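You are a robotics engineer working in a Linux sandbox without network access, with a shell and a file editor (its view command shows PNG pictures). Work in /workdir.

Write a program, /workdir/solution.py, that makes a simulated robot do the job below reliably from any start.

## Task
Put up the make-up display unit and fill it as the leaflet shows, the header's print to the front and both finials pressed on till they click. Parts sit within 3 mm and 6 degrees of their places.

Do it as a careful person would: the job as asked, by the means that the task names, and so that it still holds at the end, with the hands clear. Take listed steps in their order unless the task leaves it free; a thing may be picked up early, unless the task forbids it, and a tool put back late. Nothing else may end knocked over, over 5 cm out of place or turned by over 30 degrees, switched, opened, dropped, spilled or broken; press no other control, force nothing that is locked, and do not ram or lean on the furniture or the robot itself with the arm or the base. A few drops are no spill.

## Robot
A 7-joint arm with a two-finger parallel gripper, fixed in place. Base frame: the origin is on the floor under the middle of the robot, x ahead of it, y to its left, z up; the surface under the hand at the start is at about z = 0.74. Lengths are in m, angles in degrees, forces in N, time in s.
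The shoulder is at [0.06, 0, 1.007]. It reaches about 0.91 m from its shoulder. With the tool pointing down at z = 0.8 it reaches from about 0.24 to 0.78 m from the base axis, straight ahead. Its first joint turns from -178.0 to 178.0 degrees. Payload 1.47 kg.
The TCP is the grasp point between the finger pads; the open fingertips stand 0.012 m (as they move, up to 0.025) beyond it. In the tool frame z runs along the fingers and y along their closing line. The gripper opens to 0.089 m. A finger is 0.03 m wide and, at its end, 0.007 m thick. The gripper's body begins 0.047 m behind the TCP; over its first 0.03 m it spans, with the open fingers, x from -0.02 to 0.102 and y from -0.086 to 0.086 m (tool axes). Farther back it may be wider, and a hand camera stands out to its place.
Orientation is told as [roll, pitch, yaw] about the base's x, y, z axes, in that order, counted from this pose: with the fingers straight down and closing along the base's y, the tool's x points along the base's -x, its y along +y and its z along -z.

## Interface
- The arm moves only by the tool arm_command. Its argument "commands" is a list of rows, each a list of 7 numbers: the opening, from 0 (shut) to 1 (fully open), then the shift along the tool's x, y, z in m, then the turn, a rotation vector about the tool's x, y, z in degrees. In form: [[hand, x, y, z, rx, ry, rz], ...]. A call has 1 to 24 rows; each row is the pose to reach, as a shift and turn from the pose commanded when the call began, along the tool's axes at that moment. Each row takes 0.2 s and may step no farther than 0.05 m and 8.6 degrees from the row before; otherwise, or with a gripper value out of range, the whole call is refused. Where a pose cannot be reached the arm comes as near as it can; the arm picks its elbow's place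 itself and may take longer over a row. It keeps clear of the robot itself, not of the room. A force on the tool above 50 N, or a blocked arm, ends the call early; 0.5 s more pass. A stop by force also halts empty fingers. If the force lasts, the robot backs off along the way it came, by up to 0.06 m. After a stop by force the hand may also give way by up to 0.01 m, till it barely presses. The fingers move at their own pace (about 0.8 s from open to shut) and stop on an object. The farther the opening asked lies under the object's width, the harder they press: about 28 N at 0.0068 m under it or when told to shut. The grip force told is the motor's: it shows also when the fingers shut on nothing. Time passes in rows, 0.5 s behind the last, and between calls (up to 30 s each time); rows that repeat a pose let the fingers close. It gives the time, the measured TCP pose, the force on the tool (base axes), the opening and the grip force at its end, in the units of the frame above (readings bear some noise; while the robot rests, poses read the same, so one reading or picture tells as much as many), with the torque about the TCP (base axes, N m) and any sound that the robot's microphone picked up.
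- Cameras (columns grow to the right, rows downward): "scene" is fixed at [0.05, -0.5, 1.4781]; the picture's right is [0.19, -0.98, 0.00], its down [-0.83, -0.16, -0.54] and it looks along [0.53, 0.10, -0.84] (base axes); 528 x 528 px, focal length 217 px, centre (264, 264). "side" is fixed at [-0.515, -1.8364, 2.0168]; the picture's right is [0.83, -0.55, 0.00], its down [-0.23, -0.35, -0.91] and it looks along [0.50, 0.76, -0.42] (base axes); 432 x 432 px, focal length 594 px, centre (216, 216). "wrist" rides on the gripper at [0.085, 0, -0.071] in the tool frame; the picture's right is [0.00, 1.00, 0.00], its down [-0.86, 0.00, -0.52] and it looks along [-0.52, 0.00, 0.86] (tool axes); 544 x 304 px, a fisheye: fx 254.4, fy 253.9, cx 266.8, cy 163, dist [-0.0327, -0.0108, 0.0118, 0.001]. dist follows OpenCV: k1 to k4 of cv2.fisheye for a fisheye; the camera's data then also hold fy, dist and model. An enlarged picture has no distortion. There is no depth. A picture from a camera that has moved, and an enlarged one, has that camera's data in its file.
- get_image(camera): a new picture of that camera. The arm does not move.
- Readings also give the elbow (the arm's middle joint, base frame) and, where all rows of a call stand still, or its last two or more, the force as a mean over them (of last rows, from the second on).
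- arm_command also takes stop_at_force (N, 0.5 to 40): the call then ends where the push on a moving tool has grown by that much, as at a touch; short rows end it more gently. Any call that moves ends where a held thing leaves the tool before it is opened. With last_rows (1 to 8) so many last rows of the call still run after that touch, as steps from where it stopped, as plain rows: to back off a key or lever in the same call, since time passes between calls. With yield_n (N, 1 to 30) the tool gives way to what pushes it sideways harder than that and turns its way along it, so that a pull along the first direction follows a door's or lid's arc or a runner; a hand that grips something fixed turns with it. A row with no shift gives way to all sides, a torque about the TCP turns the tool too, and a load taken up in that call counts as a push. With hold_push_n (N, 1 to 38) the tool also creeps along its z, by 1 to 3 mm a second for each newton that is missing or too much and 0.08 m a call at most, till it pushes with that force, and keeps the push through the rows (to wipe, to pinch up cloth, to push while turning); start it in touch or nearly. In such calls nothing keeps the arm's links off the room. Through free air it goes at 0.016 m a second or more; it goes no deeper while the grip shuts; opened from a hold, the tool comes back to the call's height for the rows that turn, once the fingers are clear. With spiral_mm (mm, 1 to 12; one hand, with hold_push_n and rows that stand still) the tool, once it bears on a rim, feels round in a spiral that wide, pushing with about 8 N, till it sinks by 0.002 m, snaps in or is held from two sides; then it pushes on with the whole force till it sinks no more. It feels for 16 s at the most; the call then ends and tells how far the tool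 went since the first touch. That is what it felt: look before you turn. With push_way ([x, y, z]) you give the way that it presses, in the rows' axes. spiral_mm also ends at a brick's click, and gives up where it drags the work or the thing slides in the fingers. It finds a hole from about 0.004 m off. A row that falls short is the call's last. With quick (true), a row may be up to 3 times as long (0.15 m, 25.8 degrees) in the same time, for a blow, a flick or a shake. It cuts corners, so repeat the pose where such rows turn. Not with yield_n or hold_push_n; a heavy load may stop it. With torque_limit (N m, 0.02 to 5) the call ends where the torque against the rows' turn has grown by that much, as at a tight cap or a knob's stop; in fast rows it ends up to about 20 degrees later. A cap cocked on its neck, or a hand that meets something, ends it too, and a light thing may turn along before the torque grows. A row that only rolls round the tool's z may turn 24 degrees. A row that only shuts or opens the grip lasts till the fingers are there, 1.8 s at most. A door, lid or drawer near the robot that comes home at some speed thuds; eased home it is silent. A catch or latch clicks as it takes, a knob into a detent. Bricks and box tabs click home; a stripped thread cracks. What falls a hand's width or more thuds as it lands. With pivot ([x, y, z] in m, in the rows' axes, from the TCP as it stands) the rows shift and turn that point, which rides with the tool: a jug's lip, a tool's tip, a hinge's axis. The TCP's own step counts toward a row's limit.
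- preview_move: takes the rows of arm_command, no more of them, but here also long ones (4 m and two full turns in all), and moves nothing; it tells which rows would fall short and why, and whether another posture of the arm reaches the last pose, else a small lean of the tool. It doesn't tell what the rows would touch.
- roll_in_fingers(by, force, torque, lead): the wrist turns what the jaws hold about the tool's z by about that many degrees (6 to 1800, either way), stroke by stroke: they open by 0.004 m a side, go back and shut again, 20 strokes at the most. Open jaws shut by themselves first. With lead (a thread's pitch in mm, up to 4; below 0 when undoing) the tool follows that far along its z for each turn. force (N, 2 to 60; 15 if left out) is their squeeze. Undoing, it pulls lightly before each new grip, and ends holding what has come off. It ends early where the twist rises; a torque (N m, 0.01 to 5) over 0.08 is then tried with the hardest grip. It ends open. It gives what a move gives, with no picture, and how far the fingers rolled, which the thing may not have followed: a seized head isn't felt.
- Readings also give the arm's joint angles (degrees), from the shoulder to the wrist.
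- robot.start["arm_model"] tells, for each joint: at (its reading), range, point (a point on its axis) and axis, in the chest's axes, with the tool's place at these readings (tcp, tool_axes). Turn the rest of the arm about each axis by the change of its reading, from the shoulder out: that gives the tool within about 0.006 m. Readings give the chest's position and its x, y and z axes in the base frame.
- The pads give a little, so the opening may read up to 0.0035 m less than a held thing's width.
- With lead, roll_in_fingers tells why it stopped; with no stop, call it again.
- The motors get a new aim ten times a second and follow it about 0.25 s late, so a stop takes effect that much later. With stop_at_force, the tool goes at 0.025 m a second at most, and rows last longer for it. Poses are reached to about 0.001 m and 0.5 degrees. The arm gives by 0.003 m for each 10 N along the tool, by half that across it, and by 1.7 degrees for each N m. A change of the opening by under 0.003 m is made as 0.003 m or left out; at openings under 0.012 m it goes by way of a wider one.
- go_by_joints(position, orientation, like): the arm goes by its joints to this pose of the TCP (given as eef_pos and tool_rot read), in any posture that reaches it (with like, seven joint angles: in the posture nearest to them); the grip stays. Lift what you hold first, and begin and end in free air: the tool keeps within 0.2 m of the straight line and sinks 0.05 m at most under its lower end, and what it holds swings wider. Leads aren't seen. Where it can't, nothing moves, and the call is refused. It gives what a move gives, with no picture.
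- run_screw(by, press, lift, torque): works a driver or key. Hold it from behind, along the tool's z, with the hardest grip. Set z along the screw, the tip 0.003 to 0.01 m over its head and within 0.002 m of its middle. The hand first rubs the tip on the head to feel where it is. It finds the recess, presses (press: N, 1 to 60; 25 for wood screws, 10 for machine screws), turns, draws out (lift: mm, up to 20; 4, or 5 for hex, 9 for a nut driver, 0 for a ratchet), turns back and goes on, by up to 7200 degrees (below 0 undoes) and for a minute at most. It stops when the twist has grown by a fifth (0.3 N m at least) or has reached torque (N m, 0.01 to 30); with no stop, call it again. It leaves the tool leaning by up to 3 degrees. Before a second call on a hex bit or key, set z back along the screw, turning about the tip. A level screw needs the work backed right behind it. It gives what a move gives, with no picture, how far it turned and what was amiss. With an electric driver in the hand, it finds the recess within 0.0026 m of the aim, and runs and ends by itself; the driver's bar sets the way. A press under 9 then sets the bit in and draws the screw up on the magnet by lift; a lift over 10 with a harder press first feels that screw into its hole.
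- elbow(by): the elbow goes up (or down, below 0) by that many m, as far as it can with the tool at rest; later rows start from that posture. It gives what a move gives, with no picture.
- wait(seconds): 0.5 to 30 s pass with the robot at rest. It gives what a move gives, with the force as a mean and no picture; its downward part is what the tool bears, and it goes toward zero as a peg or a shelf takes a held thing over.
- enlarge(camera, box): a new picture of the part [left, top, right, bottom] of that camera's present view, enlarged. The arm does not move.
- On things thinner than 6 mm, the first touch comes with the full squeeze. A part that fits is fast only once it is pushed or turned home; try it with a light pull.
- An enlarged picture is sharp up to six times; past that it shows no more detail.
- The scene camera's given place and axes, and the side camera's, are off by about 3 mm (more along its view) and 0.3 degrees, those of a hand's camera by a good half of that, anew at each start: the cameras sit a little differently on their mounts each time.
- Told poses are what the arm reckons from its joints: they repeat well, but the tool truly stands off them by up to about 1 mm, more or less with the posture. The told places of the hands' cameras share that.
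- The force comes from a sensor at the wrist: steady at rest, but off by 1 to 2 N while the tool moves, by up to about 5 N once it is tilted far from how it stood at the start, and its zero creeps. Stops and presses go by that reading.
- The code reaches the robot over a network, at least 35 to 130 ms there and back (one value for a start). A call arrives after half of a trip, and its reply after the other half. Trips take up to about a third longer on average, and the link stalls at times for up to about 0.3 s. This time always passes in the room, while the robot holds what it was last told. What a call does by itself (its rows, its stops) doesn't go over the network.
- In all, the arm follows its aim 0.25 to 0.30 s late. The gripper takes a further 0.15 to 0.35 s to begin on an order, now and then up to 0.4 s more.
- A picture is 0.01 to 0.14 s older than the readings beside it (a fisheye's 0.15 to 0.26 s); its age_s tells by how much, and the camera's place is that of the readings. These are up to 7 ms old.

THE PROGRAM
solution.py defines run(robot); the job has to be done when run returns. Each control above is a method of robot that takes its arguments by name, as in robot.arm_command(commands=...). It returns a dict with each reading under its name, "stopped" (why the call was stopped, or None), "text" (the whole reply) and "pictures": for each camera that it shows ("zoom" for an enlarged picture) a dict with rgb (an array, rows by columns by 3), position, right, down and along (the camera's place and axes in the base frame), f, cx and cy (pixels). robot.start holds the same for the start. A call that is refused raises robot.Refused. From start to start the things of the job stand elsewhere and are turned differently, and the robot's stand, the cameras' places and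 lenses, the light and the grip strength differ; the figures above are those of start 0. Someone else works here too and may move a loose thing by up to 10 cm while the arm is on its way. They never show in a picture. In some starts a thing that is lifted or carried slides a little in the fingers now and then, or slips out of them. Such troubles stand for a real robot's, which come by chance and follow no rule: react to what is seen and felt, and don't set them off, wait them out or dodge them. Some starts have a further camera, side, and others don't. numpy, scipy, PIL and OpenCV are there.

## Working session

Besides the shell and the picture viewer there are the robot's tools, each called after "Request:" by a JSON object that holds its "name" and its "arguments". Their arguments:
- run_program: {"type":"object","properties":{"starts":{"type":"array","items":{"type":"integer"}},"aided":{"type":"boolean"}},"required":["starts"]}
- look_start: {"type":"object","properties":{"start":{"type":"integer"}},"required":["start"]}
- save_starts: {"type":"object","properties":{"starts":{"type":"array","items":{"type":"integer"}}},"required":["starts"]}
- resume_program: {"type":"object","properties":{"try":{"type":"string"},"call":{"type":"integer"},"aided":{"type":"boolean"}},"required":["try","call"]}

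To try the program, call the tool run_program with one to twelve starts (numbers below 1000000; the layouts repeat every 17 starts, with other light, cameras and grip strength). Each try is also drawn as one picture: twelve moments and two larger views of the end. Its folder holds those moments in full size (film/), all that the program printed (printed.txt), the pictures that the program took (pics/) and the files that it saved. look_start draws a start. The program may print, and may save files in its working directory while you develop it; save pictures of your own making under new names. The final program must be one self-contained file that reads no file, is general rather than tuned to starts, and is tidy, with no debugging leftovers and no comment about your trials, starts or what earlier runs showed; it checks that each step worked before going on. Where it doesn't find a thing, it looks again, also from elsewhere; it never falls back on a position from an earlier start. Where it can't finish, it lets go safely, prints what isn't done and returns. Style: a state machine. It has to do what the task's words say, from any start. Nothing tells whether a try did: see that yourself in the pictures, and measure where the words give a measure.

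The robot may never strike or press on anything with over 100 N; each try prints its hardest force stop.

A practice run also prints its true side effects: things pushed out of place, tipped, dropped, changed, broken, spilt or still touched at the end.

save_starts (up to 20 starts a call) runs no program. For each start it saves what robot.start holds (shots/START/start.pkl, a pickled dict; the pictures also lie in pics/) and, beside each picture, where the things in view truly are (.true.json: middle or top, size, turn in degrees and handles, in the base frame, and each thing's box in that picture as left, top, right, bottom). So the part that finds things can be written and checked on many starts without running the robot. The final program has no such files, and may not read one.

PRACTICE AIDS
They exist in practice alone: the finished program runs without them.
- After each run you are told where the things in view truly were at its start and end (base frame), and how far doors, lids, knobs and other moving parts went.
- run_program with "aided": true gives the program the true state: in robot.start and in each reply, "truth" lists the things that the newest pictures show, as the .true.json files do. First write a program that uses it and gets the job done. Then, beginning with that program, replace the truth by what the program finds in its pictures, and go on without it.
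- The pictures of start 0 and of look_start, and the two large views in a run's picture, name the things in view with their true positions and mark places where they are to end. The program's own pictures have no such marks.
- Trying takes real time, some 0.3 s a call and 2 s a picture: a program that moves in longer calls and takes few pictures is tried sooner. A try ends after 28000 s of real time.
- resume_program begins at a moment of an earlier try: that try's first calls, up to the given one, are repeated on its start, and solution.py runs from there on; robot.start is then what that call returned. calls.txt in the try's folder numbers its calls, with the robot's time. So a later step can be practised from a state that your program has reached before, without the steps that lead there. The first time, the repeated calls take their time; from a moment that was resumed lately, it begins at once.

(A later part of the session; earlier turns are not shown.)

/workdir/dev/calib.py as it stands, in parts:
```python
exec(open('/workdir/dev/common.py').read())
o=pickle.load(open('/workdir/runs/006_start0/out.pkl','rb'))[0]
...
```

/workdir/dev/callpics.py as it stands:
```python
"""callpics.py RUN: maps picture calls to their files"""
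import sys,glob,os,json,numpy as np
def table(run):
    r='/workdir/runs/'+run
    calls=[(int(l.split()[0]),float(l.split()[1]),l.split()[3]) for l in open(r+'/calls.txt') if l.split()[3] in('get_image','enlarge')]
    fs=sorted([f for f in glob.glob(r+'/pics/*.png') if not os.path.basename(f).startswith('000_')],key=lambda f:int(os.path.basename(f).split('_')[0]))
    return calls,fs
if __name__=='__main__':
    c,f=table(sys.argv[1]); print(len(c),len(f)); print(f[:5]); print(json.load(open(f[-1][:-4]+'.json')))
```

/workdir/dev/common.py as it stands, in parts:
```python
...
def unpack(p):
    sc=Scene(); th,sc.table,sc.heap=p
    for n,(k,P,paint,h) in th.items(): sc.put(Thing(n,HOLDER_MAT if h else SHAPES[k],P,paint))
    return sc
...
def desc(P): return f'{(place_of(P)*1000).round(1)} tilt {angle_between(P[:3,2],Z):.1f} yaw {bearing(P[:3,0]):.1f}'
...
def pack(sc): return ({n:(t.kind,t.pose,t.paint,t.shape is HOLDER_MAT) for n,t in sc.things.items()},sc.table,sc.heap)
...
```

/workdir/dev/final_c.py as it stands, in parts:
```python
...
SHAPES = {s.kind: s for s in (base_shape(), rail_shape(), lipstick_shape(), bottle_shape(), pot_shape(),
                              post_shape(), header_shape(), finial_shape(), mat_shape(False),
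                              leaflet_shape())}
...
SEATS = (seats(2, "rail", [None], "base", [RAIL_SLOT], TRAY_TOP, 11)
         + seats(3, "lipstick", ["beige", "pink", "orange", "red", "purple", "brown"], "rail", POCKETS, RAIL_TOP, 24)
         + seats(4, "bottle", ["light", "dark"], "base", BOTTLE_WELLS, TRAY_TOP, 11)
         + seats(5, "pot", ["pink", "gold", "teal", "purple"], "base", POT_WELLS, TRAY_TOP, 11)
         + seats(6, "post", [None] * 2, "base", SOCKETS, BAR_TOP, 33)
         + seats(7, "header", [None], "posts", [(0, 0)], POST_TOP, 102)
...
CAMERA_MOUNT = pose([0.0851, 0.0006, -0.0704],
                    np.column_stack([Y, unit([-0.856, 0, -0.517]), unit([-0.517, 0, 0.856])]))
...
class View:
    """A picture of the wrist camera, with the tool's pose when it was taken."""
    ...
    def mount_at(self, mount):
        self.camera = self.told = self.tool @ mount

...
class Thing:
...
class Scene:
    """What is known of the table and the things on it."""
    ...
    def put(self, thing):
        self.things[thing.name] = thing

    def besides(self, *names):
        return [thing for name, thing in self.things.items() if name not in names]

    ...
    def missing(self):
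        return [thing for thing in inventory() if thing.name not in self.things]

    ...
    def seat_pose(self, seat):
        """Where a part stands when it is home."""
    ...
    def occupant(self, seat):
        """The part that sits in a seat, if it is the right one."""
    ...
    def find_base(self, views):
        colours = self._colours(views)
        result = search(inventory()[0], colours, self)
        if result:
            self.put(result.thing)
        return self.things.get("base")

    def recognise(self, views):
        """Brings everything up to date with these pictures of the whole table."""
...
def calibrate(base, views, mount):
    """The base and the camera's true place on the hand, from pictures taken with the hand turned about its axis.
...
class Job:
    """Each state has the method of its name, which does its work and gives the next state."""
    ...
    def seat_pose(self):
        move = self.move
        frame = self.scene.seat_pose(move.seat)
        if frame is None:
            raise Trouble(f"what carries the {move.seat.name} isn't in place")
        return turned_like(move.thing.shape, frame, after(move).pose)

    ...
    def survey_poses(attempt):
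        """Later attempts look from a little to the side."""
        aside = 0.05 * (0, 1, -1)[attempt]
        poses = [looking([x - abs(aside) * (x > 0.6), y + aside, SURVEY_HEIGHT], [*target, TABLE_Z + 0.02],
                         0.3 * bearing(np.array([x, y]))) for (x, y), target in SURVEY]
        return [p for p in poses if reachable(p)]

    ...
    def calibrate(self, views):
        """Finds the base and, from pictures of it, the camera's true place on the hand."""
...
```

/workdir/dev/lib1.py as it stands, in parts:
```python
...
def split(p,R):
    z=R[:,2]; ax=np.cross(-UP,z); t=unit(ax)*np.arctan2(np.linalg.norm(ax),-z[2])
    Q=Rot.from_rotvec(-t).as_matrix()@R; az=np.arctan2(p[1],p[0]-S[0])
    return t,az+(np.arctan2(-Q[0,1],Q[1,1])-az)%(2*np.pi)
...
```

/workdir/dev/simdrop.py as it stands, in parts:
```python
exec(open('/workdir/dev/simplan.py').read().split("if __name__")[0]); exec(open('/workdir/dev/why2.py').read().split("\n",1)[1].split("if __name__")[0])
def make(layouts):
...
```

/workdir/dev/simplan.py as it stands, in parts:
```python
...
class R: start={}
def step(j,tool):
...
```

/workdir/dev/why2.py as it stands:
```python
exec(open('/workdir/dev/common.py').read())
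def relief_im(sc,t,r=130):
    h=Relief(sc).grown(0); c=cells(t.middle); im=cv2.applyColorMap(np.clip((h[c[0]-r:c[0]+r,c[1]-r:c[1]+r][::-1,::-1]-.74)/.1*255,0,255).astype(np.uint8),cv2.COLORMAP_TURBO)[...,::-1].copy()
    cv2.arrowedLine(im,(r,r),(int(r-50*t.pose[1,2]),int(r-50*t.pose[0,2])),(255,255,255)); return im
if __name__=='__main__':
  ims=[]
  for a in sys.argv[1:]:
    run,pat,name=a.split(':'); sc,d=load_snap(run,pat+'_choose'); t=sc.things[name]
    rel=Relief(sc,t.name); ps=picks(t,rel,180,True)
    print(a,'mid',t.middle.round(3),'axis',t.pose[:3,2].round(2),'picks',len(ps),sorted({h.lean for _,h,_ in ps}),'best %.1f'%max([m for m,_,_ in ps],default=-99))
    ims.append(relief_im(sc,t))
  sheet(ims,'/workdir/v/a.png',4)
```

View /workdir/runs/060_start510011/film.png

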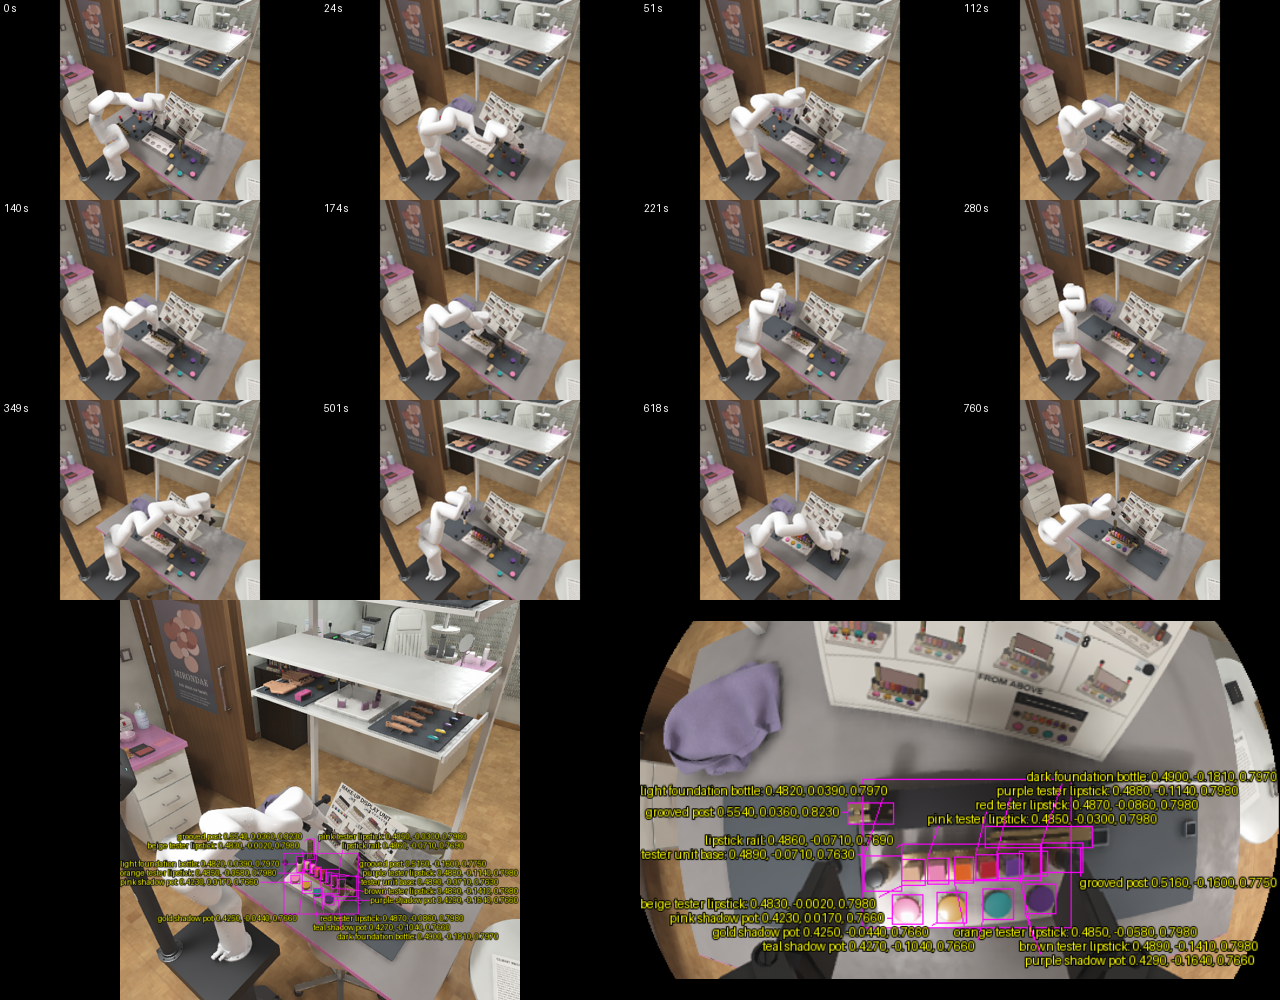

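```bash
cd /workdir && python3 - <<'E'
import sys; sys.path[:0]=['dev']
from callpics import table
import cv2,numpy as np
c,f=table('060_start510011')
sel=[x for a,x in zip(c,f) if a[2]=='enlarge' and a[0]>=429][:12]
ims=[cv2.resize(cv2.imread(x),(440,440)) for x in sel]
cv2.imwrite('v/a.png',np.vstack([np.hstack(ims[i:i+4]) for i in (0,4,8)]))
E
cat src/55_plan.py; cat src/20_shapes.py | sed -n 120,165p; sed -n 1,40p src/30_view.py
```

```text
# ------------------------------------------------------------ planning grasps

# A way to take a kind of thing (mm): the bearing of the closing line and the width along it, the heights
# between which the pads bear, how far under the top the fingertips may end, shifts to the side, how far the
# fingers reach past the line that they bear on, their most lean, and the roll after which all this holds.
Purchase = namedtuple("Purchase", "bearing width span depths offsets overs lean roll",
                      defaults=((0,), (15.5, 11, 7, 4), 180, 0))
PURCHASES = {
    "rail": [Purchase(90, 35, (0, 31), (13, 18), (0, -15, 15, -30, 30), (15.5,), 30)],
    "lipstick": [Purchase(0, 19, (35, 73), (14, 24, 32, 40)), Purchase(0, 18.5, (1, 33), (50, 62, 72))],
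    "bottle": [Purchase(0, 22.6, (60, 86), (16, 25, 33)), Purchase(0, 29, (3, 53), (55, 65, 75))],
    "pot": [Purchase(0, 37, (1, 24), (10, 12, 18, 25, 30))],
    "post": [Purchase(90, 18, (0, 134), (24, 36, 55)), Purchase(0, 22, (0, 134), (24, 36, 55))],
    "header": [Purchase(b, 4, (0, 99), (39,), (0, -20, 20, -40, 40), (15.5,), 30) for b in (90, 270)],
    "finial": [Purchase(0, 24.7, (0.5, 14.3), (15, 17.5, 23.5, 28))],
}
# Less sure ones, for things that have fallen awkwardly.
MAKESHIFTS = {
    "rail": [Purchase(b, width, (0, 31), (13, 18), (0, -30, 30, -55, 55, -75, 75), (15.5,), lean, roll)
             for b, width, lean, roll in ((90, 35, 180, 0), (90, 32, 90, 90), (270, 32, 90, 90))],
    "lipstick": [Purchase(0, 19, (35, 73), (14, 24, 40), (-6, 6), (4,)),
                 Purchase(0, 18.5, (1, 33), (62, 72), (-6, 6), (4,)),
                 *(Purchase(b, 74, (1, 18), (7, 14), lean=30, roll=90) for b in (90, 270))],
    "pot": [Purchase(0, 37, (1, 24), (6,)), *(Purchase(b, 25, (3, 34), (14, 24), lean=0, roll=90) for b in (90, 270))],
    "post": [Purchase(b, width, (0, 134), (24, 55, 90, 120), (-6, 0, 6), (4,)) for b, width in ((90, 18), (0, 22))],
    "finial": [Purchase(0, 24.7, (0.5, 14.3), (11,)),
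               *(Purchase(b, 20.5, (5, 20), (12, 17), lean=0, roll=90) for b in (90, 270))],
}
PAD_HALF, PAD_LENGTH = 13.5 * MM, 35 * MM
SLACK_OPENING = 9 * MM  # how much wider than the thing the fingers open
LOOK_HEIGHT = 0.045
STEADY_LEAN = 30  # a part goes into its seat only if the fingers lean on it no more than this
ROOMY, FAIR = 8.0, 2.0  # marks of moves
OPEN_ROOM = [(14, -3), (30, -25), (50, -50)]  # around a thing that lies in the open: to the side and underneath

Hold = namedtuple("Hold", "grip width lean cost")  # grip: the tool's pose in the thing's axes
Move = namedtuple("Move", "thing hold pick place seat mark")  # without a seat the thing is only set down


def opening_for(hold):
    return max(hold.width + SLACK_OPENING, 15 * MM)


def hand_around(hold):
    return hand_points(opening_for(hold), hold.width)


@lru_cache(maxsize=None)
def holds(kind, makeshift):
    """All the ways to have a kind of thing between the pads."""
    shape, found = SHAPES[kind], []
    for way in PURCHASES[kind] + MAKESHIFTS.get(kind, []) * makeshift:
        hand, tip = surface(hand_shape(way.width * MM)), fingertip(way.width * MM)
        needed = np.where(hand[:, 2] < tip - PAD_LENGTH - 5 * MM, min(5, way.width / 3) * MM, -MM)
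        rolled = pose(shape.middle) @ turn(way.roll * X)
        half = apply(inverse(rolled), shape.corners)[:, 2].max()
        top = rolled @ pose(half * Z) @ turn((way.bearing - 90) * Z) @ FINGERS_DOWN
        leans = range(-way.lean, way.lean + 1, 15)
        for lean, over, depth, offset in product(leans, way.overs, way.depths, way.offsets):
            cos, sin = np.abs(heading(lean)[:2])
            fingertips = np.array([offset + np.copysign(1, lean) * (over - 15.5 * cos), 0, depth - 15.5 * sin]) * MM
            grip = top @ pose(fingertips) @ turn(lean * Y) @ pose(-tip * Z)
            axis = apply(top, np.outer(2 * half - np.arange(*way.span) * MM, Z) + offset * MM * X)
            x, _, z = apply(inverse(grip), axis).T
            contact = axis[(np.abs(x) < PAD_HALF) & (z < tip) & (z > tip - PAD_LENGTH)]
            sure = len(contact) >= 7 and abs(lean) <= 150 and (lean or over == 15.5)
            if (sure or makeshift and len(contact) >= 4) and (shape.distance(apply(grip, hand)) > needed).all():
                lever = np.linalg.norm((contact.mean(0) - shape.middle) * [1, 1, sin])
                cost = 12 / min(len(contact), 24) + lever / (0.01 if offset else 0.02) + (not sure) * (15.5 - over) / 5
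                found.append(Hold(grip, way.width * MM, round(angle_between(grip[:3, 2], -Z)), cost))
    return found


def touching(lean):
    """The tool's pose when the shut fingertips bear on the origin; leaning ones do so with their edge."""
    return FINGERS_DOWN @ turn(lean * Y) @ pose([np.sign(lean) * (PAD_HALF - 3 * MM), 0, -fingertip(0)])


def approach(tool, height):
    """The tool's pose this far back on its way down, which runs between the fingers' faces."""
    closing = tool[..., :3, 1]
    return shifted(tool, height * unit(Z - closing[..., 2:] * closing))


def marks(tools, points, carried, relief):
    """How good these poses are for the hand, and the points that it carries, to come down to; -inf if it can't."""
    out = np.full(len(tools), -np.inf)
    lean, slope = angle_between(tools[:, :3, 2], -Z), np.abs(angle_between(tools[:, :3, 1], Z) - 90)
    index = np.flatnonzero((lean < 95) & (slope < 47))
    if not len(index):
        return out
    index = index[reachable(tools[index], 1)]
    out[index] = np.minimum(relief.grade(tools[index], points),
                            relief.grade(approach(tools[index], 0.02), points[::3]))
    index = np.flatnonzero(np.isfinite(out))
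    if not len(index):
        return out
    sight = np.linspace(place_of(CAMERA_MOUNT), carried.mean(0), 40)[:-8]
    out[index] -= 1.5 * (relief.lack(tools[index], sight, [(7, -10)])[0] > 0)
    rise = relief.lack(tools[index], np.vstack([points[::3], carried]), [LEAST_ROOM])[0]
    raised = approach(tools[index], np.maximum(rise, LOOK_HEIGHT)[:, None])
    out[index[~reachable(drawn_in(raised), 0.5)]] = -np.inf
    angles, stretch, _ = posture(tools)
    return (out - lean / 20 - slope / 8 - (np.abs(angles[:, 6]) / 110) ** 2
            - np.maximum(stretch - 0.6, 0) * 20 - np.maximum(np.abs(angles[:, 4]) - 45, 0) / 30)


def best_pose(frames, hold, shape, relief):
    """The best of the tool poses that have this hold on a thing at one of the frames, and its mark."""
    tools = frames @ hold.grip
    grades = marks(tools, hand_around(hold), apply(inverse(hold.grip), surface(shape)[::3]), relief)
    return tools[grades.argmax()], grades.max()


def picks(thing, relief, most_lean, makeshift=False):
    """(mark, hold, tool pose) for each hold that can be had on the thing as it is."""
    frame = thing.pose
    if not thing.shape.symmetry and thing.tilt > 1:
        frame = turned_like(thing.shape, frame, pose(axes=np.column_stack(
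            [level := unit(np.cross(Z, frame[:3, 2])), np.cross(frame[:3, 2], level), frame[:3, 2]])))
    found = []
    for hold in holds(thing.kind, makeshift):
        if hold.lean <= most_lean:
            tool, mark = best_pose(frame @ equal_turns(thing.shape), hold, thing.shape, relief)
            if np.isfinite(mark):
                found.append((mark - hold.cost, hold, tool))
    return found


def best_move(thing, options, frames, relief, seat=None):
    """The best way to take the thing by one of the options to one of the frames; or None."""
    best = None
    for mark, hold, pick in sorted(options, key=lambda option: -option[0]) if len(frames) else ():
        if best and mark + sum(grade[2] for grade in GRADES) < best.mark:
            break
        place, more = best_pose(frames, hold, thing.shape, relief)
        if np.isfinite(more) and (best is None or mark + more > best.mark):
            best = Move(thing, hold, pick, place, seat, mark + more)
    return best


def out_of_ease(spots):
    """How far spots lie from the ring in which the hand can lean every way."""
    return np.maximum(np.abs(np.linalg.norm(spots[..., :2] - SHOULDER[:2], axis=-1) - 0.51) - 0.07, 0)


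def free_spots(scene, relief, near, radius, count=6):
    """Flat places on the table or a mat with much room around them."""
    coarse, every = relief.grown(4)[::5, ::5], 5 * CELL
    spots = np.dstack([np.moveaxis(np.indices(coarse.shape), 0, -1) * every + MAP[0], coarse])
    inside = ((spots[..., :2] > scene.table[0] + 0.03) & (spots[..., :2] < scene.table[1] - 0.03)).all(-1)
    low = coarse < TABLE_Z + (MAT_TOP + 2) * MM
    even = cv2.morphologyEx(coarse, cv2.MORPH_GRADIENT, np.ones((3, 3))) < 2 * MM
    flat = ndimage.distance_transform_edt(inside & low & even) * every > min(radius, 0.03) + 0.012
    flat &= out_of_ease(spots) < 0.12
    worth = (np.minimum(ndimage.distance_transform_edt(low) * every, 0.09) - 0.5 * out_of_ease(spots)
             - 0.1 * np.linalg.norm(spots - near, axis=-1))
    spots, worth, picked = spots[flat], worth[flat], []
    while len(picked) < count and len(spots):
        picked.append(spots[worth.argmax()])
        far = np.linalg.norm(spots - picked[-1], axis=1) > 0.08
        spots, worth = spots[far], worth[far]
    return np.reshape(picked, (-1, 3))


def resting_poses(shape, spots, stances, relief):
    """The poses in which a shape has room to rest in one of the stances, with its middle over one of the spots."""
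    frames = stances @ pose(-shape.middle)
    frames[:, 2, 3] -= lowest(shape, frames)
    frames = (pose(spots)[:, None] @ frames).reshape(-1, 4, 4)
    return frames[relief.lack(frames, surface(shape), [(7, -2)])[0] < 0]


def is_blocked(scene, thing, seat):
    """Whether another thing lies over a seat."""
    relief = Relief(scene, thing.name, "base", *(carrier.name for carrier in scene.carriers(seat)))
    return relief.lack(scene.seat_pose(seat)[None], surface(thing.shape), [(0, -5)]).max() > 0


def after(move):
    return move.thing.at(move.place @ inverse(move.hold.grip))


def plan_seating(scene, thing, seat):
    if is_blocked(scene, thing, seat):
        return None
    relief = Relief(scene, thing.name)
    options = [(mark - hold.lean / 10, hold, pick)
               for mark, hold, pick in picks(thing, relief, 90 if thing.kind == "finial" else STEADY_LEAN)]
    return best_move(thing, options, scene.seat_pose(seat) @ equal_turns(thing.shape), relief, seat)


def plan_standing(scene, thing, makeshift):
    """The move that stands a thing on a free spot."""
    relief, shape = Relief(scene, thing.name), thing.shape
    spots = free_spots(scene, relief, thing.middle, np.hypot(*shape.corners.T[:2]).max())
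    frames = resting_poses(shape, spots, turn(np.arange(0, 360, 20)[:, None] * Z), relief)
    return best_move(thing, picks(thing, relief, 90, makeshift), frames, relief)


def plan_laying(scene, thing, makeshift, seat=None):
    """The move that lays a thing down; with a seat, so that it can be stood up or taken there next.

    The rail is set on its end, since it can't be rolled between the pads.
    """
    relief, shape = Relief(scene, thing.name), thing.shape
    options, moves = picks(thing, relief, 180, makeshift), []
    spins = (90, 270) if thing.kind == "rail" else (0, 90, 180, 270)
    spots = free_spots(scene, relief, thing.middle, shape.radius) if options else []
    for spot, angle in product(spots, (90, -90, 45, -45, 0)):
        stances = turn((bearing(spot - SHOULDER) + angle + 90) * Z) @ turn(90 * X) @ turn(np.outer(spins, Z))
        move = best_move(thing, options, resting_poses(shape, spot[None], stances, relief), relief)
        then = move if not (move and seat) else (plan_standing(scene, after(move), thing.kind == "rail")
                                                 or plan_seating(scene, after(move), seat))
        if then:
            moves.append(move._replace(mark=min(move.mark, then.mark)))
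            if moves[-1].mark > 2 * FAIR or len(moves) == 5:
                break
    return max(moves, key=lambda move: move.mark, default=None)


def plan_aside(scene, thing, makeshift):
    return plan_standing(scene, thing, makeshift) or plan_laying(scene, thing, makeshift)


def plan_dragging(scene, thing):
    """The move that draws a thing into the open, under the shut fingertips."""
    relief, shape = Relief(scene, thing.name), thing.shape
    ways = heading(np.arange(0, 360, 5))[:, None] * np.arange(0, 0.12, 0.005)[:, None]
    frames, ends = shifted(thing.pose, ways.reshape(-1, 3)), thing.middle + ways
    core = shape.middle + 0.88 * (surface(shape) - shape.middle)
    free = relief.lack(frames, core, [(0, -1)]).reshape(ways.shape[:2]) < 0
    free &= ((ends[..., :2] > scene.table[0] + 0.05) & (ends[..., :2] < scene.table[1] - 0.05)).all(-1)
    free[:, 0] = True
    crowding = relief.lack(rested(shape, frames, scene), surface(shape)[::3], OPEN_ROOM).clip(0, 0.03).sum(0)
    costs = crowding.reshape(free.shape) + 0.2 * out_of_ease(ends) + 0.05 * np.linalg.norm(ways, axis=-1)
    costs[~np.logical_and.accumulate(free, axis=1)] = np.inf
    top = pose([*thing.middle[:2], thing.corners[:, 2].max()]) @ turn(np.arange(0, 360, 15)[:, None] * Z)
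    tools = np.concatenate([top @ touching(lean) for lean in range(-60, 61, 15)])
    for index in costs.min(1).argsort():
        if costs[index].min() > costs[0, 0] - 3 * MM:
            break
        way = ways[index, costs[index].argmin()]
        grades = np.min([marks(shifted(tools, part * way), hand_points(0.015, 0.0), fingertip(0) * Z[None], relief)
                         for part in (0, 1 / 3, 2 / 3, 1)], axis=0)
        if np.isfinite(grades.max()):
            tool = tools[grades.argmax()]
            hold = Hold(inverse(thing.pose) @ tool, 0.0, 0, 0)
            return Move(thing, hold, tool, shifted(tool, way), None, grades.max())
    return None


def plan_pressing(scene, seat):
    """The move that sets the shut fingertips on the top of what sits in a seat."""
    thing = scene.occupant(seat)
    frames = scene.seat_pose(seat) @ equal_turns(thing.shape)
    for lean in (0, 6, -6, 12, -12, 20, -20):
        hold = Hold(pose(thing.shape.height * Z) @ touching(lean), 0.0, lean, 0)
        tool, mark = best_pose(frames, hold, thing.shape, Relief(scene, thing.name))
        if np.isfinite(mark):
            return Move(thing, hold, tool, tool, seat, mark)
    return None
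        points = points + bevel * (np.where(crease[:, None], diagonal, across) - first - second)
        sharpness = 1 - dot(first, second)
        weight = weight * (facing.max(0) > 0.08)
        faint = (facing.min(0) > 0.15) * sharpness / (2 + 2 * bevel[:, 0] / MM)
        weight *= np.where(crease & (sharpness > 0.01), faint, 1)
        parts = [(points, tangents, weight)]
        for radius, heights in self.tubes:
            off = np.hypot(*eye[:2])
            for side in (-1, 1):
                out = heading(bearing(eye) + side * np.degrees(np.arccos(radius / max(off, radius))))
                parts.append((radius * out + heights[:, None] * Z, np.tile(Z, (len(heights), 1)),
                              np.full(len(heights), float(off > 0.15 * abs(eye[2])))))
        return [np.concatenate(column) for column in zip(*parts)]

    def first_hit(self, start, way, grow=0.0):
        """At what multiple of its way each ray (own axes) meets the shape; inf if it doesn't."""
        start, way = np.broadcast_arrays(start - self.centres[:, None], way + 1e-9)
        half = self.halves[:, None] + grow
        a, b = (-half - start) / way, (half - start) / way
        enter, leave = np.minimum(a, b), np.maximum(a, b)
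        if self.rounds.any():
            k = self.rounds
            start, way = start[k][..., :2], way[k][..., :2]
            mid = -dot(start, way) / dot(way, way)
            nearest = start + mid[..., None] * way
            room = (half[k][..., 0] ** 2 - dot(nearest, nearest)) / dot(way, way)
            reach = np.where(room > 0, np.sqrt(np.abs(room)), -1.0)
            enter[k, :, :2], leave[k, :, :2] = (mid - reach)[..., None], (mid + reach)[..., None]
        enter, leave = enter.max(-1), leave.min(-1)
        return np.where((enter < leave) & (leave > 0), enter, np.inf).min(0)

    def blocks(self, eye, points, grow):
        """Which points (own axes) this shape hides from the eye."""
        return self.first_hit(eye, points - eye, grow) < 1

    def distance(self, points):
        """Distance of points (own axes) from the shape; below 0 inside it."""
        best = np.full(points.shape[:-1], np.inf, points.dtype)
        for s in self.solids:
            d = np.abs(points - s.centre.astype(points.dtype))
            if s.round:
                d = np.stack([np.hypot(d[..., 0], d[..., 1]), d[..., 2]], -1)
            d -= (s.half[1:] if s.round else s.half).astype(points.dtype)
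            outside = np.maximum(d, 0)
            best = np.minimum(best, np.sqrt(dot(outside, outside)) + np.minimum(d.max(-1), 0))
        return best


# ------------------------------------------------------- the hand and its eye

FULL_OPENING = 0.089
CAMERA_MOUNT = pose([0.0851, 0.0006, -0.0704],
                    np.column_stack([Y, unit([-0.856, 0, -0.517]), unit([-0.517, 0, 0.856])]))


def fingertip(opening):
    """How far the fingertips stand beyond the TCP at this opening."""
    return np.sqrt(0.056 ** 2 - (opening / 2 - 0.0085) ** 2) - 0.031


def hand_shape(opening, with_camera=True):
    hand = Shape("hand", 5, 1)
    h, t = opening / 2 / MM, fingertip(opening) / MM

    def block(x, y, z):
        hand.solid((x[1] - x[0], abs(y[1] - y[0])), z, at=(np.mean(x), np.mean(y)))

    for s in (-1, 1):
        block((-15.5, 15.5), (s * h, s * (h + 7.3)), (t - 40, t - 2))
        block((-13.5, 13.5), (s * h, s * (h + 7.3)), (t - 10, t))
        block((-9, 9), (s * (h + 7), s * (h + 13.5)), (t - 42, t - 8))
        block((-14.5, 14.5), (s * (h + 2), s * (h + 18)), (-60, t - 39))
        block((-10, 10), (s * (h + 10), s * (h + 32)), (-70, t - 47))
        block((-8, 8), (s * (h + 20), s * min(h + 51, 87)), (-80, t - 60))
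    block((-24, 31), (-52, 52), (-65, -47))
    if with_camera:
        block((-31, 34), (-52, 52), (-100, -65))
        block((-40, 40), (-50, 50), (-300, -100))
        block((-53, -30), (-18, 18), (-122, -82))
        block((73, 109), (-17, 17), (-98, -64))
        block((35, 85), (-10, 10), (-122, -85))
    return hand.done()


class View:
    """A picture of the wrist camera, with the tool's pose when it was taken."""
```

View /workdir/v/a.png

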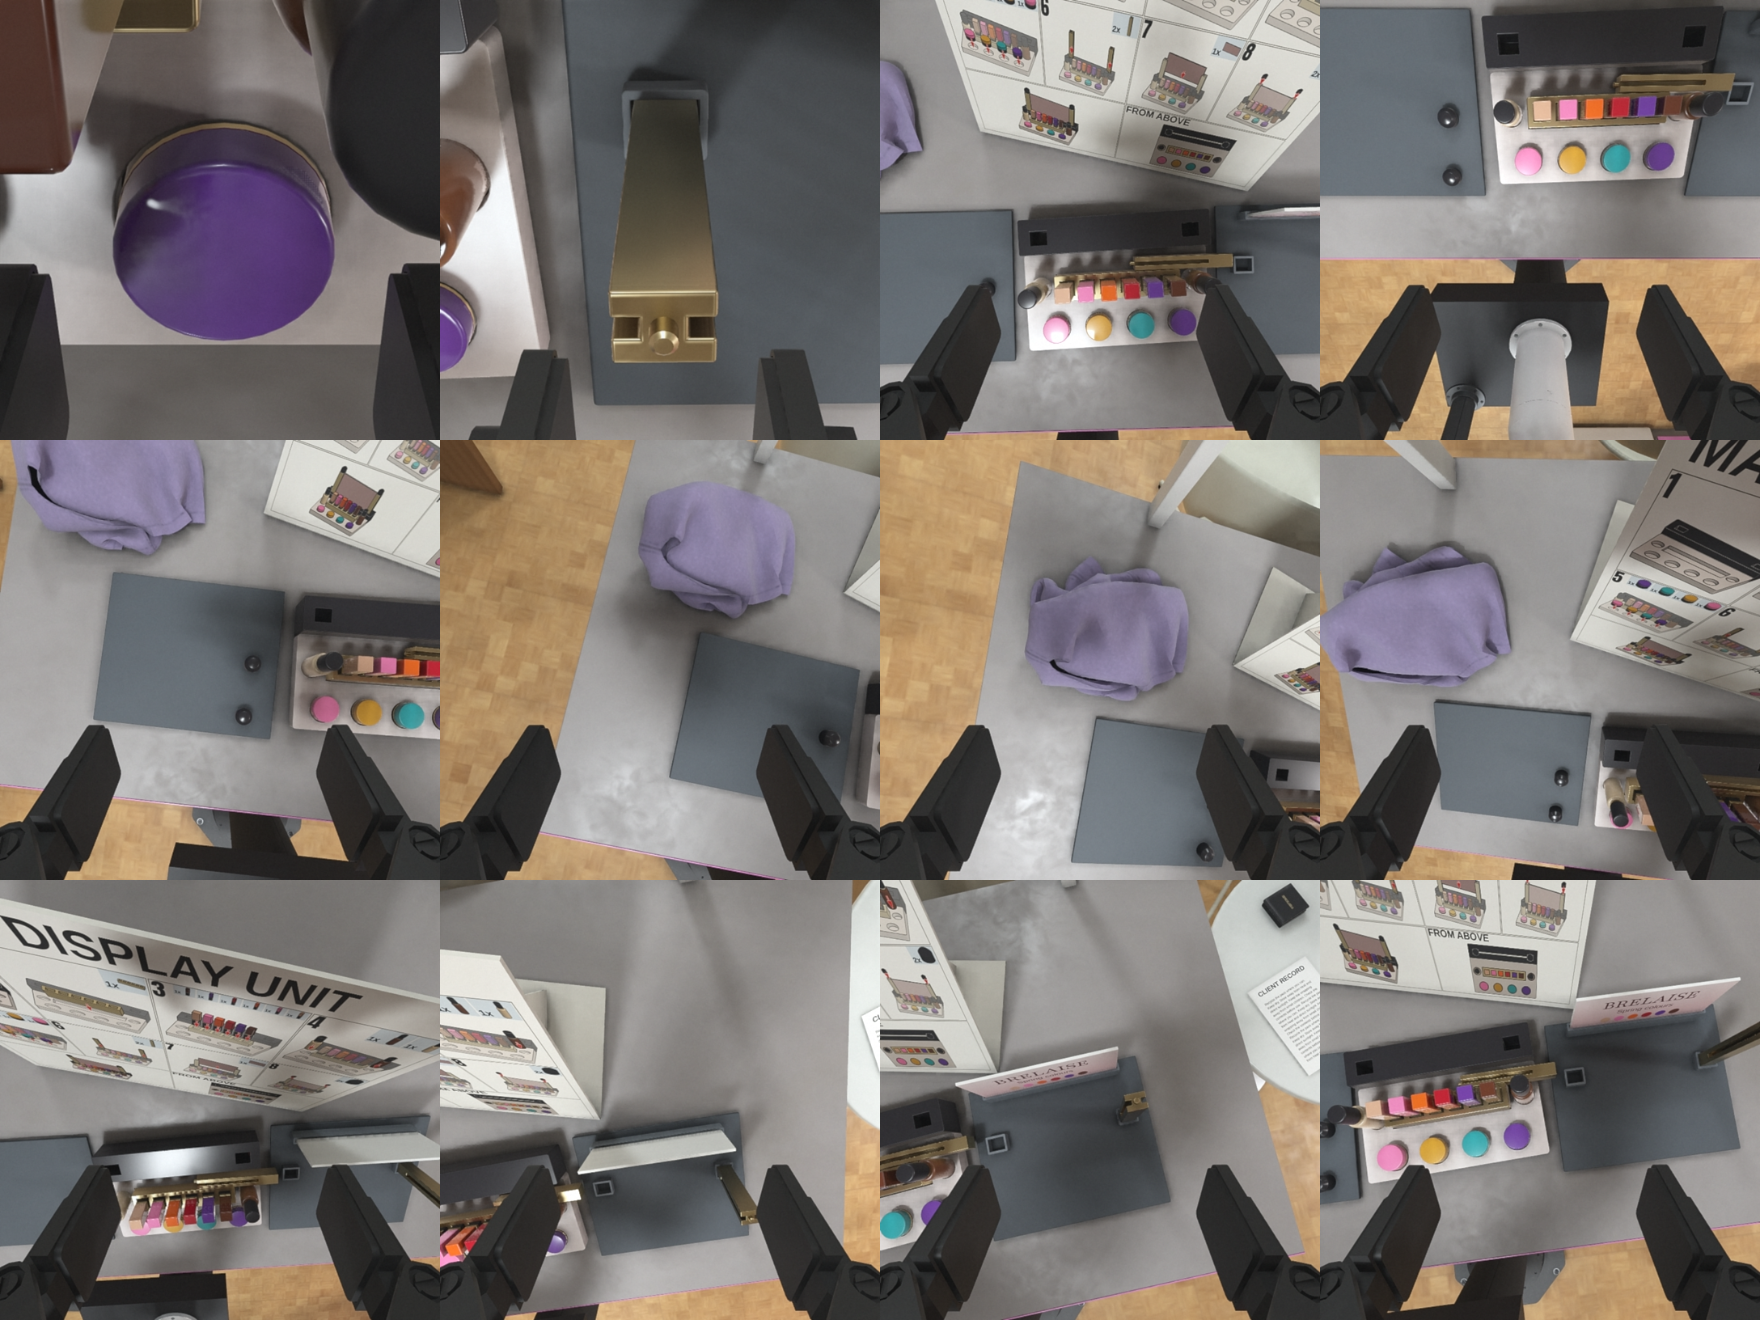

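```bash
cd /workdir && cat > dev/lastscene.py <<'E'
"""lastscene.py RUN: the scene of the last survey of a clean run -> sv/last_RUN.pk"""
import sys; sys.path[:0]=['/workdir','/workdir/dev']
exec(open('/workdir/dev/common.py').read())
from callpics import table
def load(f):
    j=json.load(open(f[:-4]+'.json')); j['rgb']=cv2.imread(f)[...,::-1].copy(); return j
run=sys.argv[1]; c,f=table(run); sc=Scene()
views=[View(load(x),0.0887,CAMERA_MOUNT) for x in f[:20]]
base=sc.find_base(views); base,mount=calibrate(base,[View(load(x),0.0887,CAMERA_MOUNT) for x in f[20:26]],CAMERA_MOUNT); sc.put(base)
for v in views: v.mount_at(mount)
sc.recognise(views)
sc.recognise([View(load(x),0.0887,mount) for x in f[-20:]])
print([t.name for t in sc.missing()])
for t in sc.besides(): print(t.name,(t.middle*1000).round(1),desc(t.pose))
pickle.dump(pack(sc),open(f'/workdir/sv/last_{run}.pk','wb'))
E
python3 dev/lastscene.py 060_start510011; cat dev/simdrop.py; cat dev/slips.py
```

```text
['rail']
base [489.2 -71.2 763. ] [489.2 -71.3 740. ] tilt 0.2 yaw -87.8
leaflet [739.5 -90.3 871.7] [666.6 -72.1 740.1] tilt 29.7 yaw -104.0
first mat [482.4 219.4 744. ] [482.4 219.4 740. ] tilt 0.0 yaw 90.0
second mat [ 482.2 -360.3  755. ] [ 482.2 -360.3  740. ] tilt 0.0 yaw -90.1
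header [ 579.1 -360.2  798. ] [ 579.1 -360.2  748. ] tilt 0.0 yaw -90.1
left finial [398.5 129.6 758.2] [398.5 129.6 748. ] tilt 0.0 yaw 111.7
right finial [477.3 124.5 758.3] [477.3 124.5 748. ] tilt 0.0 yaw 109.6
left post [553.7  36.2 823.2] [553.7  36.4 752.7] tilt 0.2 yaw -89.3
pink pot [422.7  16.6 765.5] [422.6  16.5 753. ] tilt 0.4 yaw -87.8
gold pot [424.7 -43.9 764.2] [424.7 -43.9 751.7] tilt 0.4 yaw -87.8
teal pot [ 426.9 -104.4  764.5] [ 427.1 -104.4  752. ] tilt 0.9 yaw -87.9
purple pot [ 429.6 -163.7  764.6] [ 429.7 -163.4  752.1] tilt 1.7 yaw -87.9
light bottle [481.7  39.1 797.2] [481.9  39.9 753.2] tilt 1.1 yaw -87.5
dark bottle [ 489.7 -181.1  796.4] [ 490.1 -181.3  752.4] tilt 0.6 yaw -87.8
right post [ 516.1 -161.   775. ] [ 516.9 -231.5  775. ] tilt 90.0 yaw 77.4
pink lipstick [484.7 -30.4 798.4] [484.7 -30.5 761.4] tilt 0.3 yaw 3.0
orange lipstick [485.2 -57.7 798.5] [484.9 -57.3 761.5] tilt 0.8 yaw 3.5
red lipstick [487.1 -86.  797.1] [487.3 -85.6 760.1] tilt 0.7 yaw 93.4
purple lipstick [ 487.4 -114.4  797.8] [ 486.6 -114.4  760.8] tilt 1.3 yaw 4.3
beige lipstick [484.   -2.7 798.5] [484.6  -3.3 761.6] tilt 1.3 yaw 2.7
brown lipstick [ 488.8 -141.6  797.8] [ 488.9 -141.3  760.8] tilt 0.5 yaw 1.8
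exec(open('/workdir/dev/simplan.py').read().split("if __name__")[0]); exec(open('/workdir/dev/why2.py').read().split("\n",1)[1].split("if __name__")[0])
def make(layouts):
  for s in layouts:
    rng=np.random.default_rng(s); j=Job(R()); j.scene=sc=sv_scene(s); j.clicked={x.name for x in SEATS}; tool=Job.survey_poses(0)[2]; cases=[]
    for _ in range(40):
        r=step(j,tool)
        if not r: break
        m=r[0]; t=m.thing
        if not m.seat or t.kind=='header': continue
        rel=Relief(sc,t.name); pts=surface(t.shape)
        for rep in range(3 if t.kind in('rail','finial') else 1):
          for _ in range(200):
            p=t.middle+rng.uniform(0.05,.9)*(sc.things[t.name].middle-t.middle)+rng.normal(size=3)*0.025
            tilt=rng.choice([0,90,180],p={'pot':[.5,.2,.3],'finial':[.4,.4,.2],'rail':[.2,.5,.3]}.get(t.kind,[.1,.9,0]))
            if t.kind=='finial' and tilt==180: tilt=144
            P=rested(t.shape,pose(p)@turn(rng.uniform(0,360)*Z)@turn(tilt*X)@turn(90*rng.integers(4)*(t.kind!='rail')*Z)@pose(-t.shape.middle),sc)
            ok=lambda P: rel.lack(P[None],pts,[(0,0)]).max()<0.5*MM
            if ok(P):
                if rng.random()<.6:
                    way=heading(rng.uniform(0,360))*MM
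                    for _ in range(60):
                        Q=rested(t.shape,shifted(P,way),sc)
                        if not ok(Q) or t.at(Q).middle[0]<sc.table[0,0]+0.03: break
                        P=Q
                d=pack(sc); d[0][t.name]=(t.kind,P,t.paint,False); cases.append((s,t.name,d)); break
    pickle.dump(cases,open(f'/workdir/sv/drops{s}.pkl','wb'))
def test(layouts,only=None):
  ims=[];n=bad=0; fails=[]
  for s in layouts:
    for i,(s,name,d) in enumerate(pickle.load(open(f'/workdir/sv/drops{s}.pkl','rb'))):
        if 'finial' in name and lowest(SHAPES['finial'],d[0][name][1])>.76: continue
        if only and f'{s}:{i}' not in only: continue
        j=Job(R()); j.scene=sc=unpack(d); j.clicked={x.name for x in SEATS}; t=sc.things[name]; out=[]; im=relief_im(sc,t,90); n+=1
        seat=[x for x in SEATS if (x.kind,x.paint)==(t.kind,t.paint)]
        for o in sc.besides(name):
            if o.kind in PURCHASES and not any(sc.occupant(x) is o for x in SEATS) and np.linalg.norm(o.middle-t.middle)>0.15: j.setbacks[o.name]=99
        done=False; t0=time.time()
        for _ in range(12):
            r=step(j,Job.survey_poses(0)[2])
            if not r: break
            out.append(r[1]); done=r[0].seat is not None and r[0].thing.name==name
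            if done or (r[0].seat and r[0].seat.step>seat[0].step): break
        if not done or only or 'DRAG' in str(out) or 'NOR' in str(out) or time.time()-t0>40:
            bad+=not done; print(f'{s}:{i}',name,'tilt %.0f z %.0f'%(t.tilt,(lowest(t.shape,t.pose)-.74)*1000),'%.0fs'%(time.time()-t0),'' if done else 'FAIL',out,flush=True)
            if not done: cv2.putText(im,f'{s}:{i}',(3,12),0,0.45,(255,255,255)); ims.append(im)
  print(bad,'of',n)
  if ims: sheet(ims,f'/workdir/v/{os.environ.get("O","a")}.png',6)
L=list(map(int,sys.argv[2].split(',')))
make(L) if sys.argv[1]=='make' else test(L,sys.argv[3:])
import glob,re,sys,numpy as np
for f in sorted(glob.glob('/workdir/runs/0[12]*/log.txt')+glob.glob('/workdir/runs/0[3-9]*/log.txt')):
    L=open(f).read().split('\n'); name=None; state=None; gp=None; gt=None; ncall=0
    for i,l in enumerate(L):
        m=re.match(r'== (\w+) after #(\d+) (.*)',l)
        if m: state,name=m[1],m[3]; ncall=0
        m=re.search(r'-> t([\d.]+) p(\[.*?\])',l)
        if m:
            t,p=float(m[1]),np.array(eval(m[2])); ncall+=1
            if state=='grasp': gp,gt=p,t
        if l.startswith('!! TROUBLE') and ('left the tool' in l or 'slipped' in l) and gp is not None:
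            print(f.split('/')[-2],name,state,'call',ncall,'dt %.1f'%(t-gt),'dxy %.0f dz %.0f'%(np.linalg.norm((p-gp)[:2])*1000,(p-gp)[2]*1000),p.round(3),re.search(r'row \d+|slipped',l)[0])
```

```bash
cd /workdir && cat dev/why2.py; cat > dev/t2.py <<'E'
exec(open('/workdir/dev/simplan.py').read().split("if __name__")[0]); R.Refused=KeyError
sc=unpack(pickle.load(open('/workdir/sv/last_060_start510011.pk','rb')))
sc.put(Thing('rail',SHAPES['rail'],sc.seat_pose(SEATS[0])))
j=Job(R()); j.scene=sc; j.clicked={s.name for s in SEATS}; tool=Job.survey_poses(0)[2]
for _ in range(12):
    t0=time.time(); r=step(j,tool)
    if not r: break
    print(r[1],'%.0fs'%(time.time()-t0),flush=True)
print([x.name for x in SEATS if not sc.occupant(x)])
E
python3 dev/t2.py; python3 dev/slips.py; ls sv/drops*
```

```text
exec(open('/workdir/dev/common.py').read())
def relief_im(sc,t,r=130):
    h=Relief(sc).grown(0); c=cells(t.middle); im=cv2.applyColorMap(np.clip((h[c[0]-r:c[0]+r,c[1]-r:c[1]+r][::-1,::-1]-.74)/.1*255,0,255).astype(np.uint8),cv2.COLORMAP_TURBO)[...,::-1].copy()
    cv2.arrowedLine(im,(r,r),(int(r-50*t.pose[1,2]),int(r-50*t.pose[0,2])),(255,255,255)); return im
if __name__=='__main__':
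  ims=[]
  for a in sys.argv[1:]:
    run,pat,name=a.split(':'); sc,d=load_snap(run,pat+'_choose'); t=sc.things[name]
    rel=Relief(sc,t.name); ps=picks(t,rel,180,True)
    print(a,'mid',t.middle.round(3),'axis',t.pose[:3,2].round(2),'picks',len(ps),sorted({h.lean for _,h,_ in ps}),'best %.1f'%max([m for m,_,_ in ps],default=-99))
    ims.append(relief_im(sc,t))
  sheet(ims,'/workdir/v/a.png',4)
['right post', 'header', 'left finial', 'right finial']
012_start0 light bottle carry call 1 dt 2.0 dxy 1 dz 27 [ 0.545 -0.01   0.868] row 4
019_start2 red lipstick carry call 4 dt 7.1 dxy 250 dz 106 [0.525 0.066 0.914] row 13
020_start9 orange lipstick carry call 1 dt 1.6 dxy 0 dz 26 [0.463 0.419 0.806] row 4
022_start11 red lipstick carry call 3 dt 5.7 dxy 54 dz 44 [0.421 0.428 0.815] row 13
022_start11 pink pot carry call 1 dt 1.4 dxy 0 dz 26 [ 0.384 -0.454  0.813] slipped
023_start27 dark bottle carry call 1 dt 1.5 dxy 1 dz 25 [ 0.503 -0.09   0.824] row 4
023_start32 right post carry call 2 dt 3.5 dxy 289 dz 49 [ 0.55  -0.124  0.927] row 9
023_start36 beige lipstick carry call 2 dt 3.2 dxy 121 dz 69 [0.576 0.068 0.88 ] row 6
023_start40 red lipstick carry call 4 dt 6.0 dxy 178 dz 82 [0.618 0.111 0.891] row 7
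023_start40 right post carry call 2 dt 3.9 dxy 89 dz 86 [ 0.628 -0.428  0.948] row 8
024_start40 right post carry call 2 dt 3.6 dxy 57 dz 51 [ 0.502 -0.38   0.829] row 8
028_start27 pink pot carry call 3 dt 4.2 dxy 212 dz 113 [ 0.544 -0.161  0.901] row 6
029_start46 rail carry call 1 dt 1.8 dxy 0 dz 26 [0.359 0.285 0.812] row 4
029_start46 pink lipstick carry call 2 dt 2.7 dxy 1 dz 58 [0.426 0.031 0.853] row 2
029_start46 pink lipstick carry call 2 dt 2.9 dxy 1 dz 65 [0.36  0.037 0.844] row 2
029_start46 pink lipstick carry call 3 dt 4.2 dxy 101 dz 78 [0.514 0.104 0.894] row 6
030_start103 light bottle carry call 3 dt 4.0 dxy 178 dz 117 [0.56  0.065 0.945] row 6
030_start107 teal pot carry call 2 dt 2.6 dxy 1 dz 86 [ 0.526 -0.394  0.874] row 3
031_start113 rail carry call 4 dt 9.1 dxy 365 dz 54 [ 0.485 -0.072  0.84 ] row 24
031_start113 purple lipstick carry call 3 dt 4.2 dxy 168 dz 92 [0.473 0.148 0.906] row 6
042_start306 teal pot carry call 1 dt 1.4 dxy 0 dz 26 [ 0.397 -0.494  0.803] row 4
042_start318 rail carry call 4 dt 4.7 dxy 49 dz 112 [0.372 0.24  0.899] row 4
042_start318 red lipstick carry call 3 dt 3.8 dxy 108 dz 117 [0.466 0.112 0.927] row 5
042_start318 brown lipstick carry call 3 dt 4.0 dxy 97 dz 81 [0.429 0.076 0.895] row 5
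042_start318 teal pot carry call 1 dt 1.5 dxy 1 dz 25 [ 0.476 -0.448  0.81 ] row 4
sv/drops1700.pkl
sv/drops1701.pkl
sv/drops1702.pkl
sv/drops1703.pkl
sv/drops1704.pkl
sv/drops1705.pkl
sv/drops1706.pkl
sv/drops1707.pkl
sv/drops1708.pkl
sv/drops1709.pkl
sv/drops1710.pkl
sv/drops1711.pkl
sv/drops1712.pkl
sv/drops1713.pkl
sv/drops1714.pkl
sv/drops1715.pkl
sv/drops1716.pkl
```

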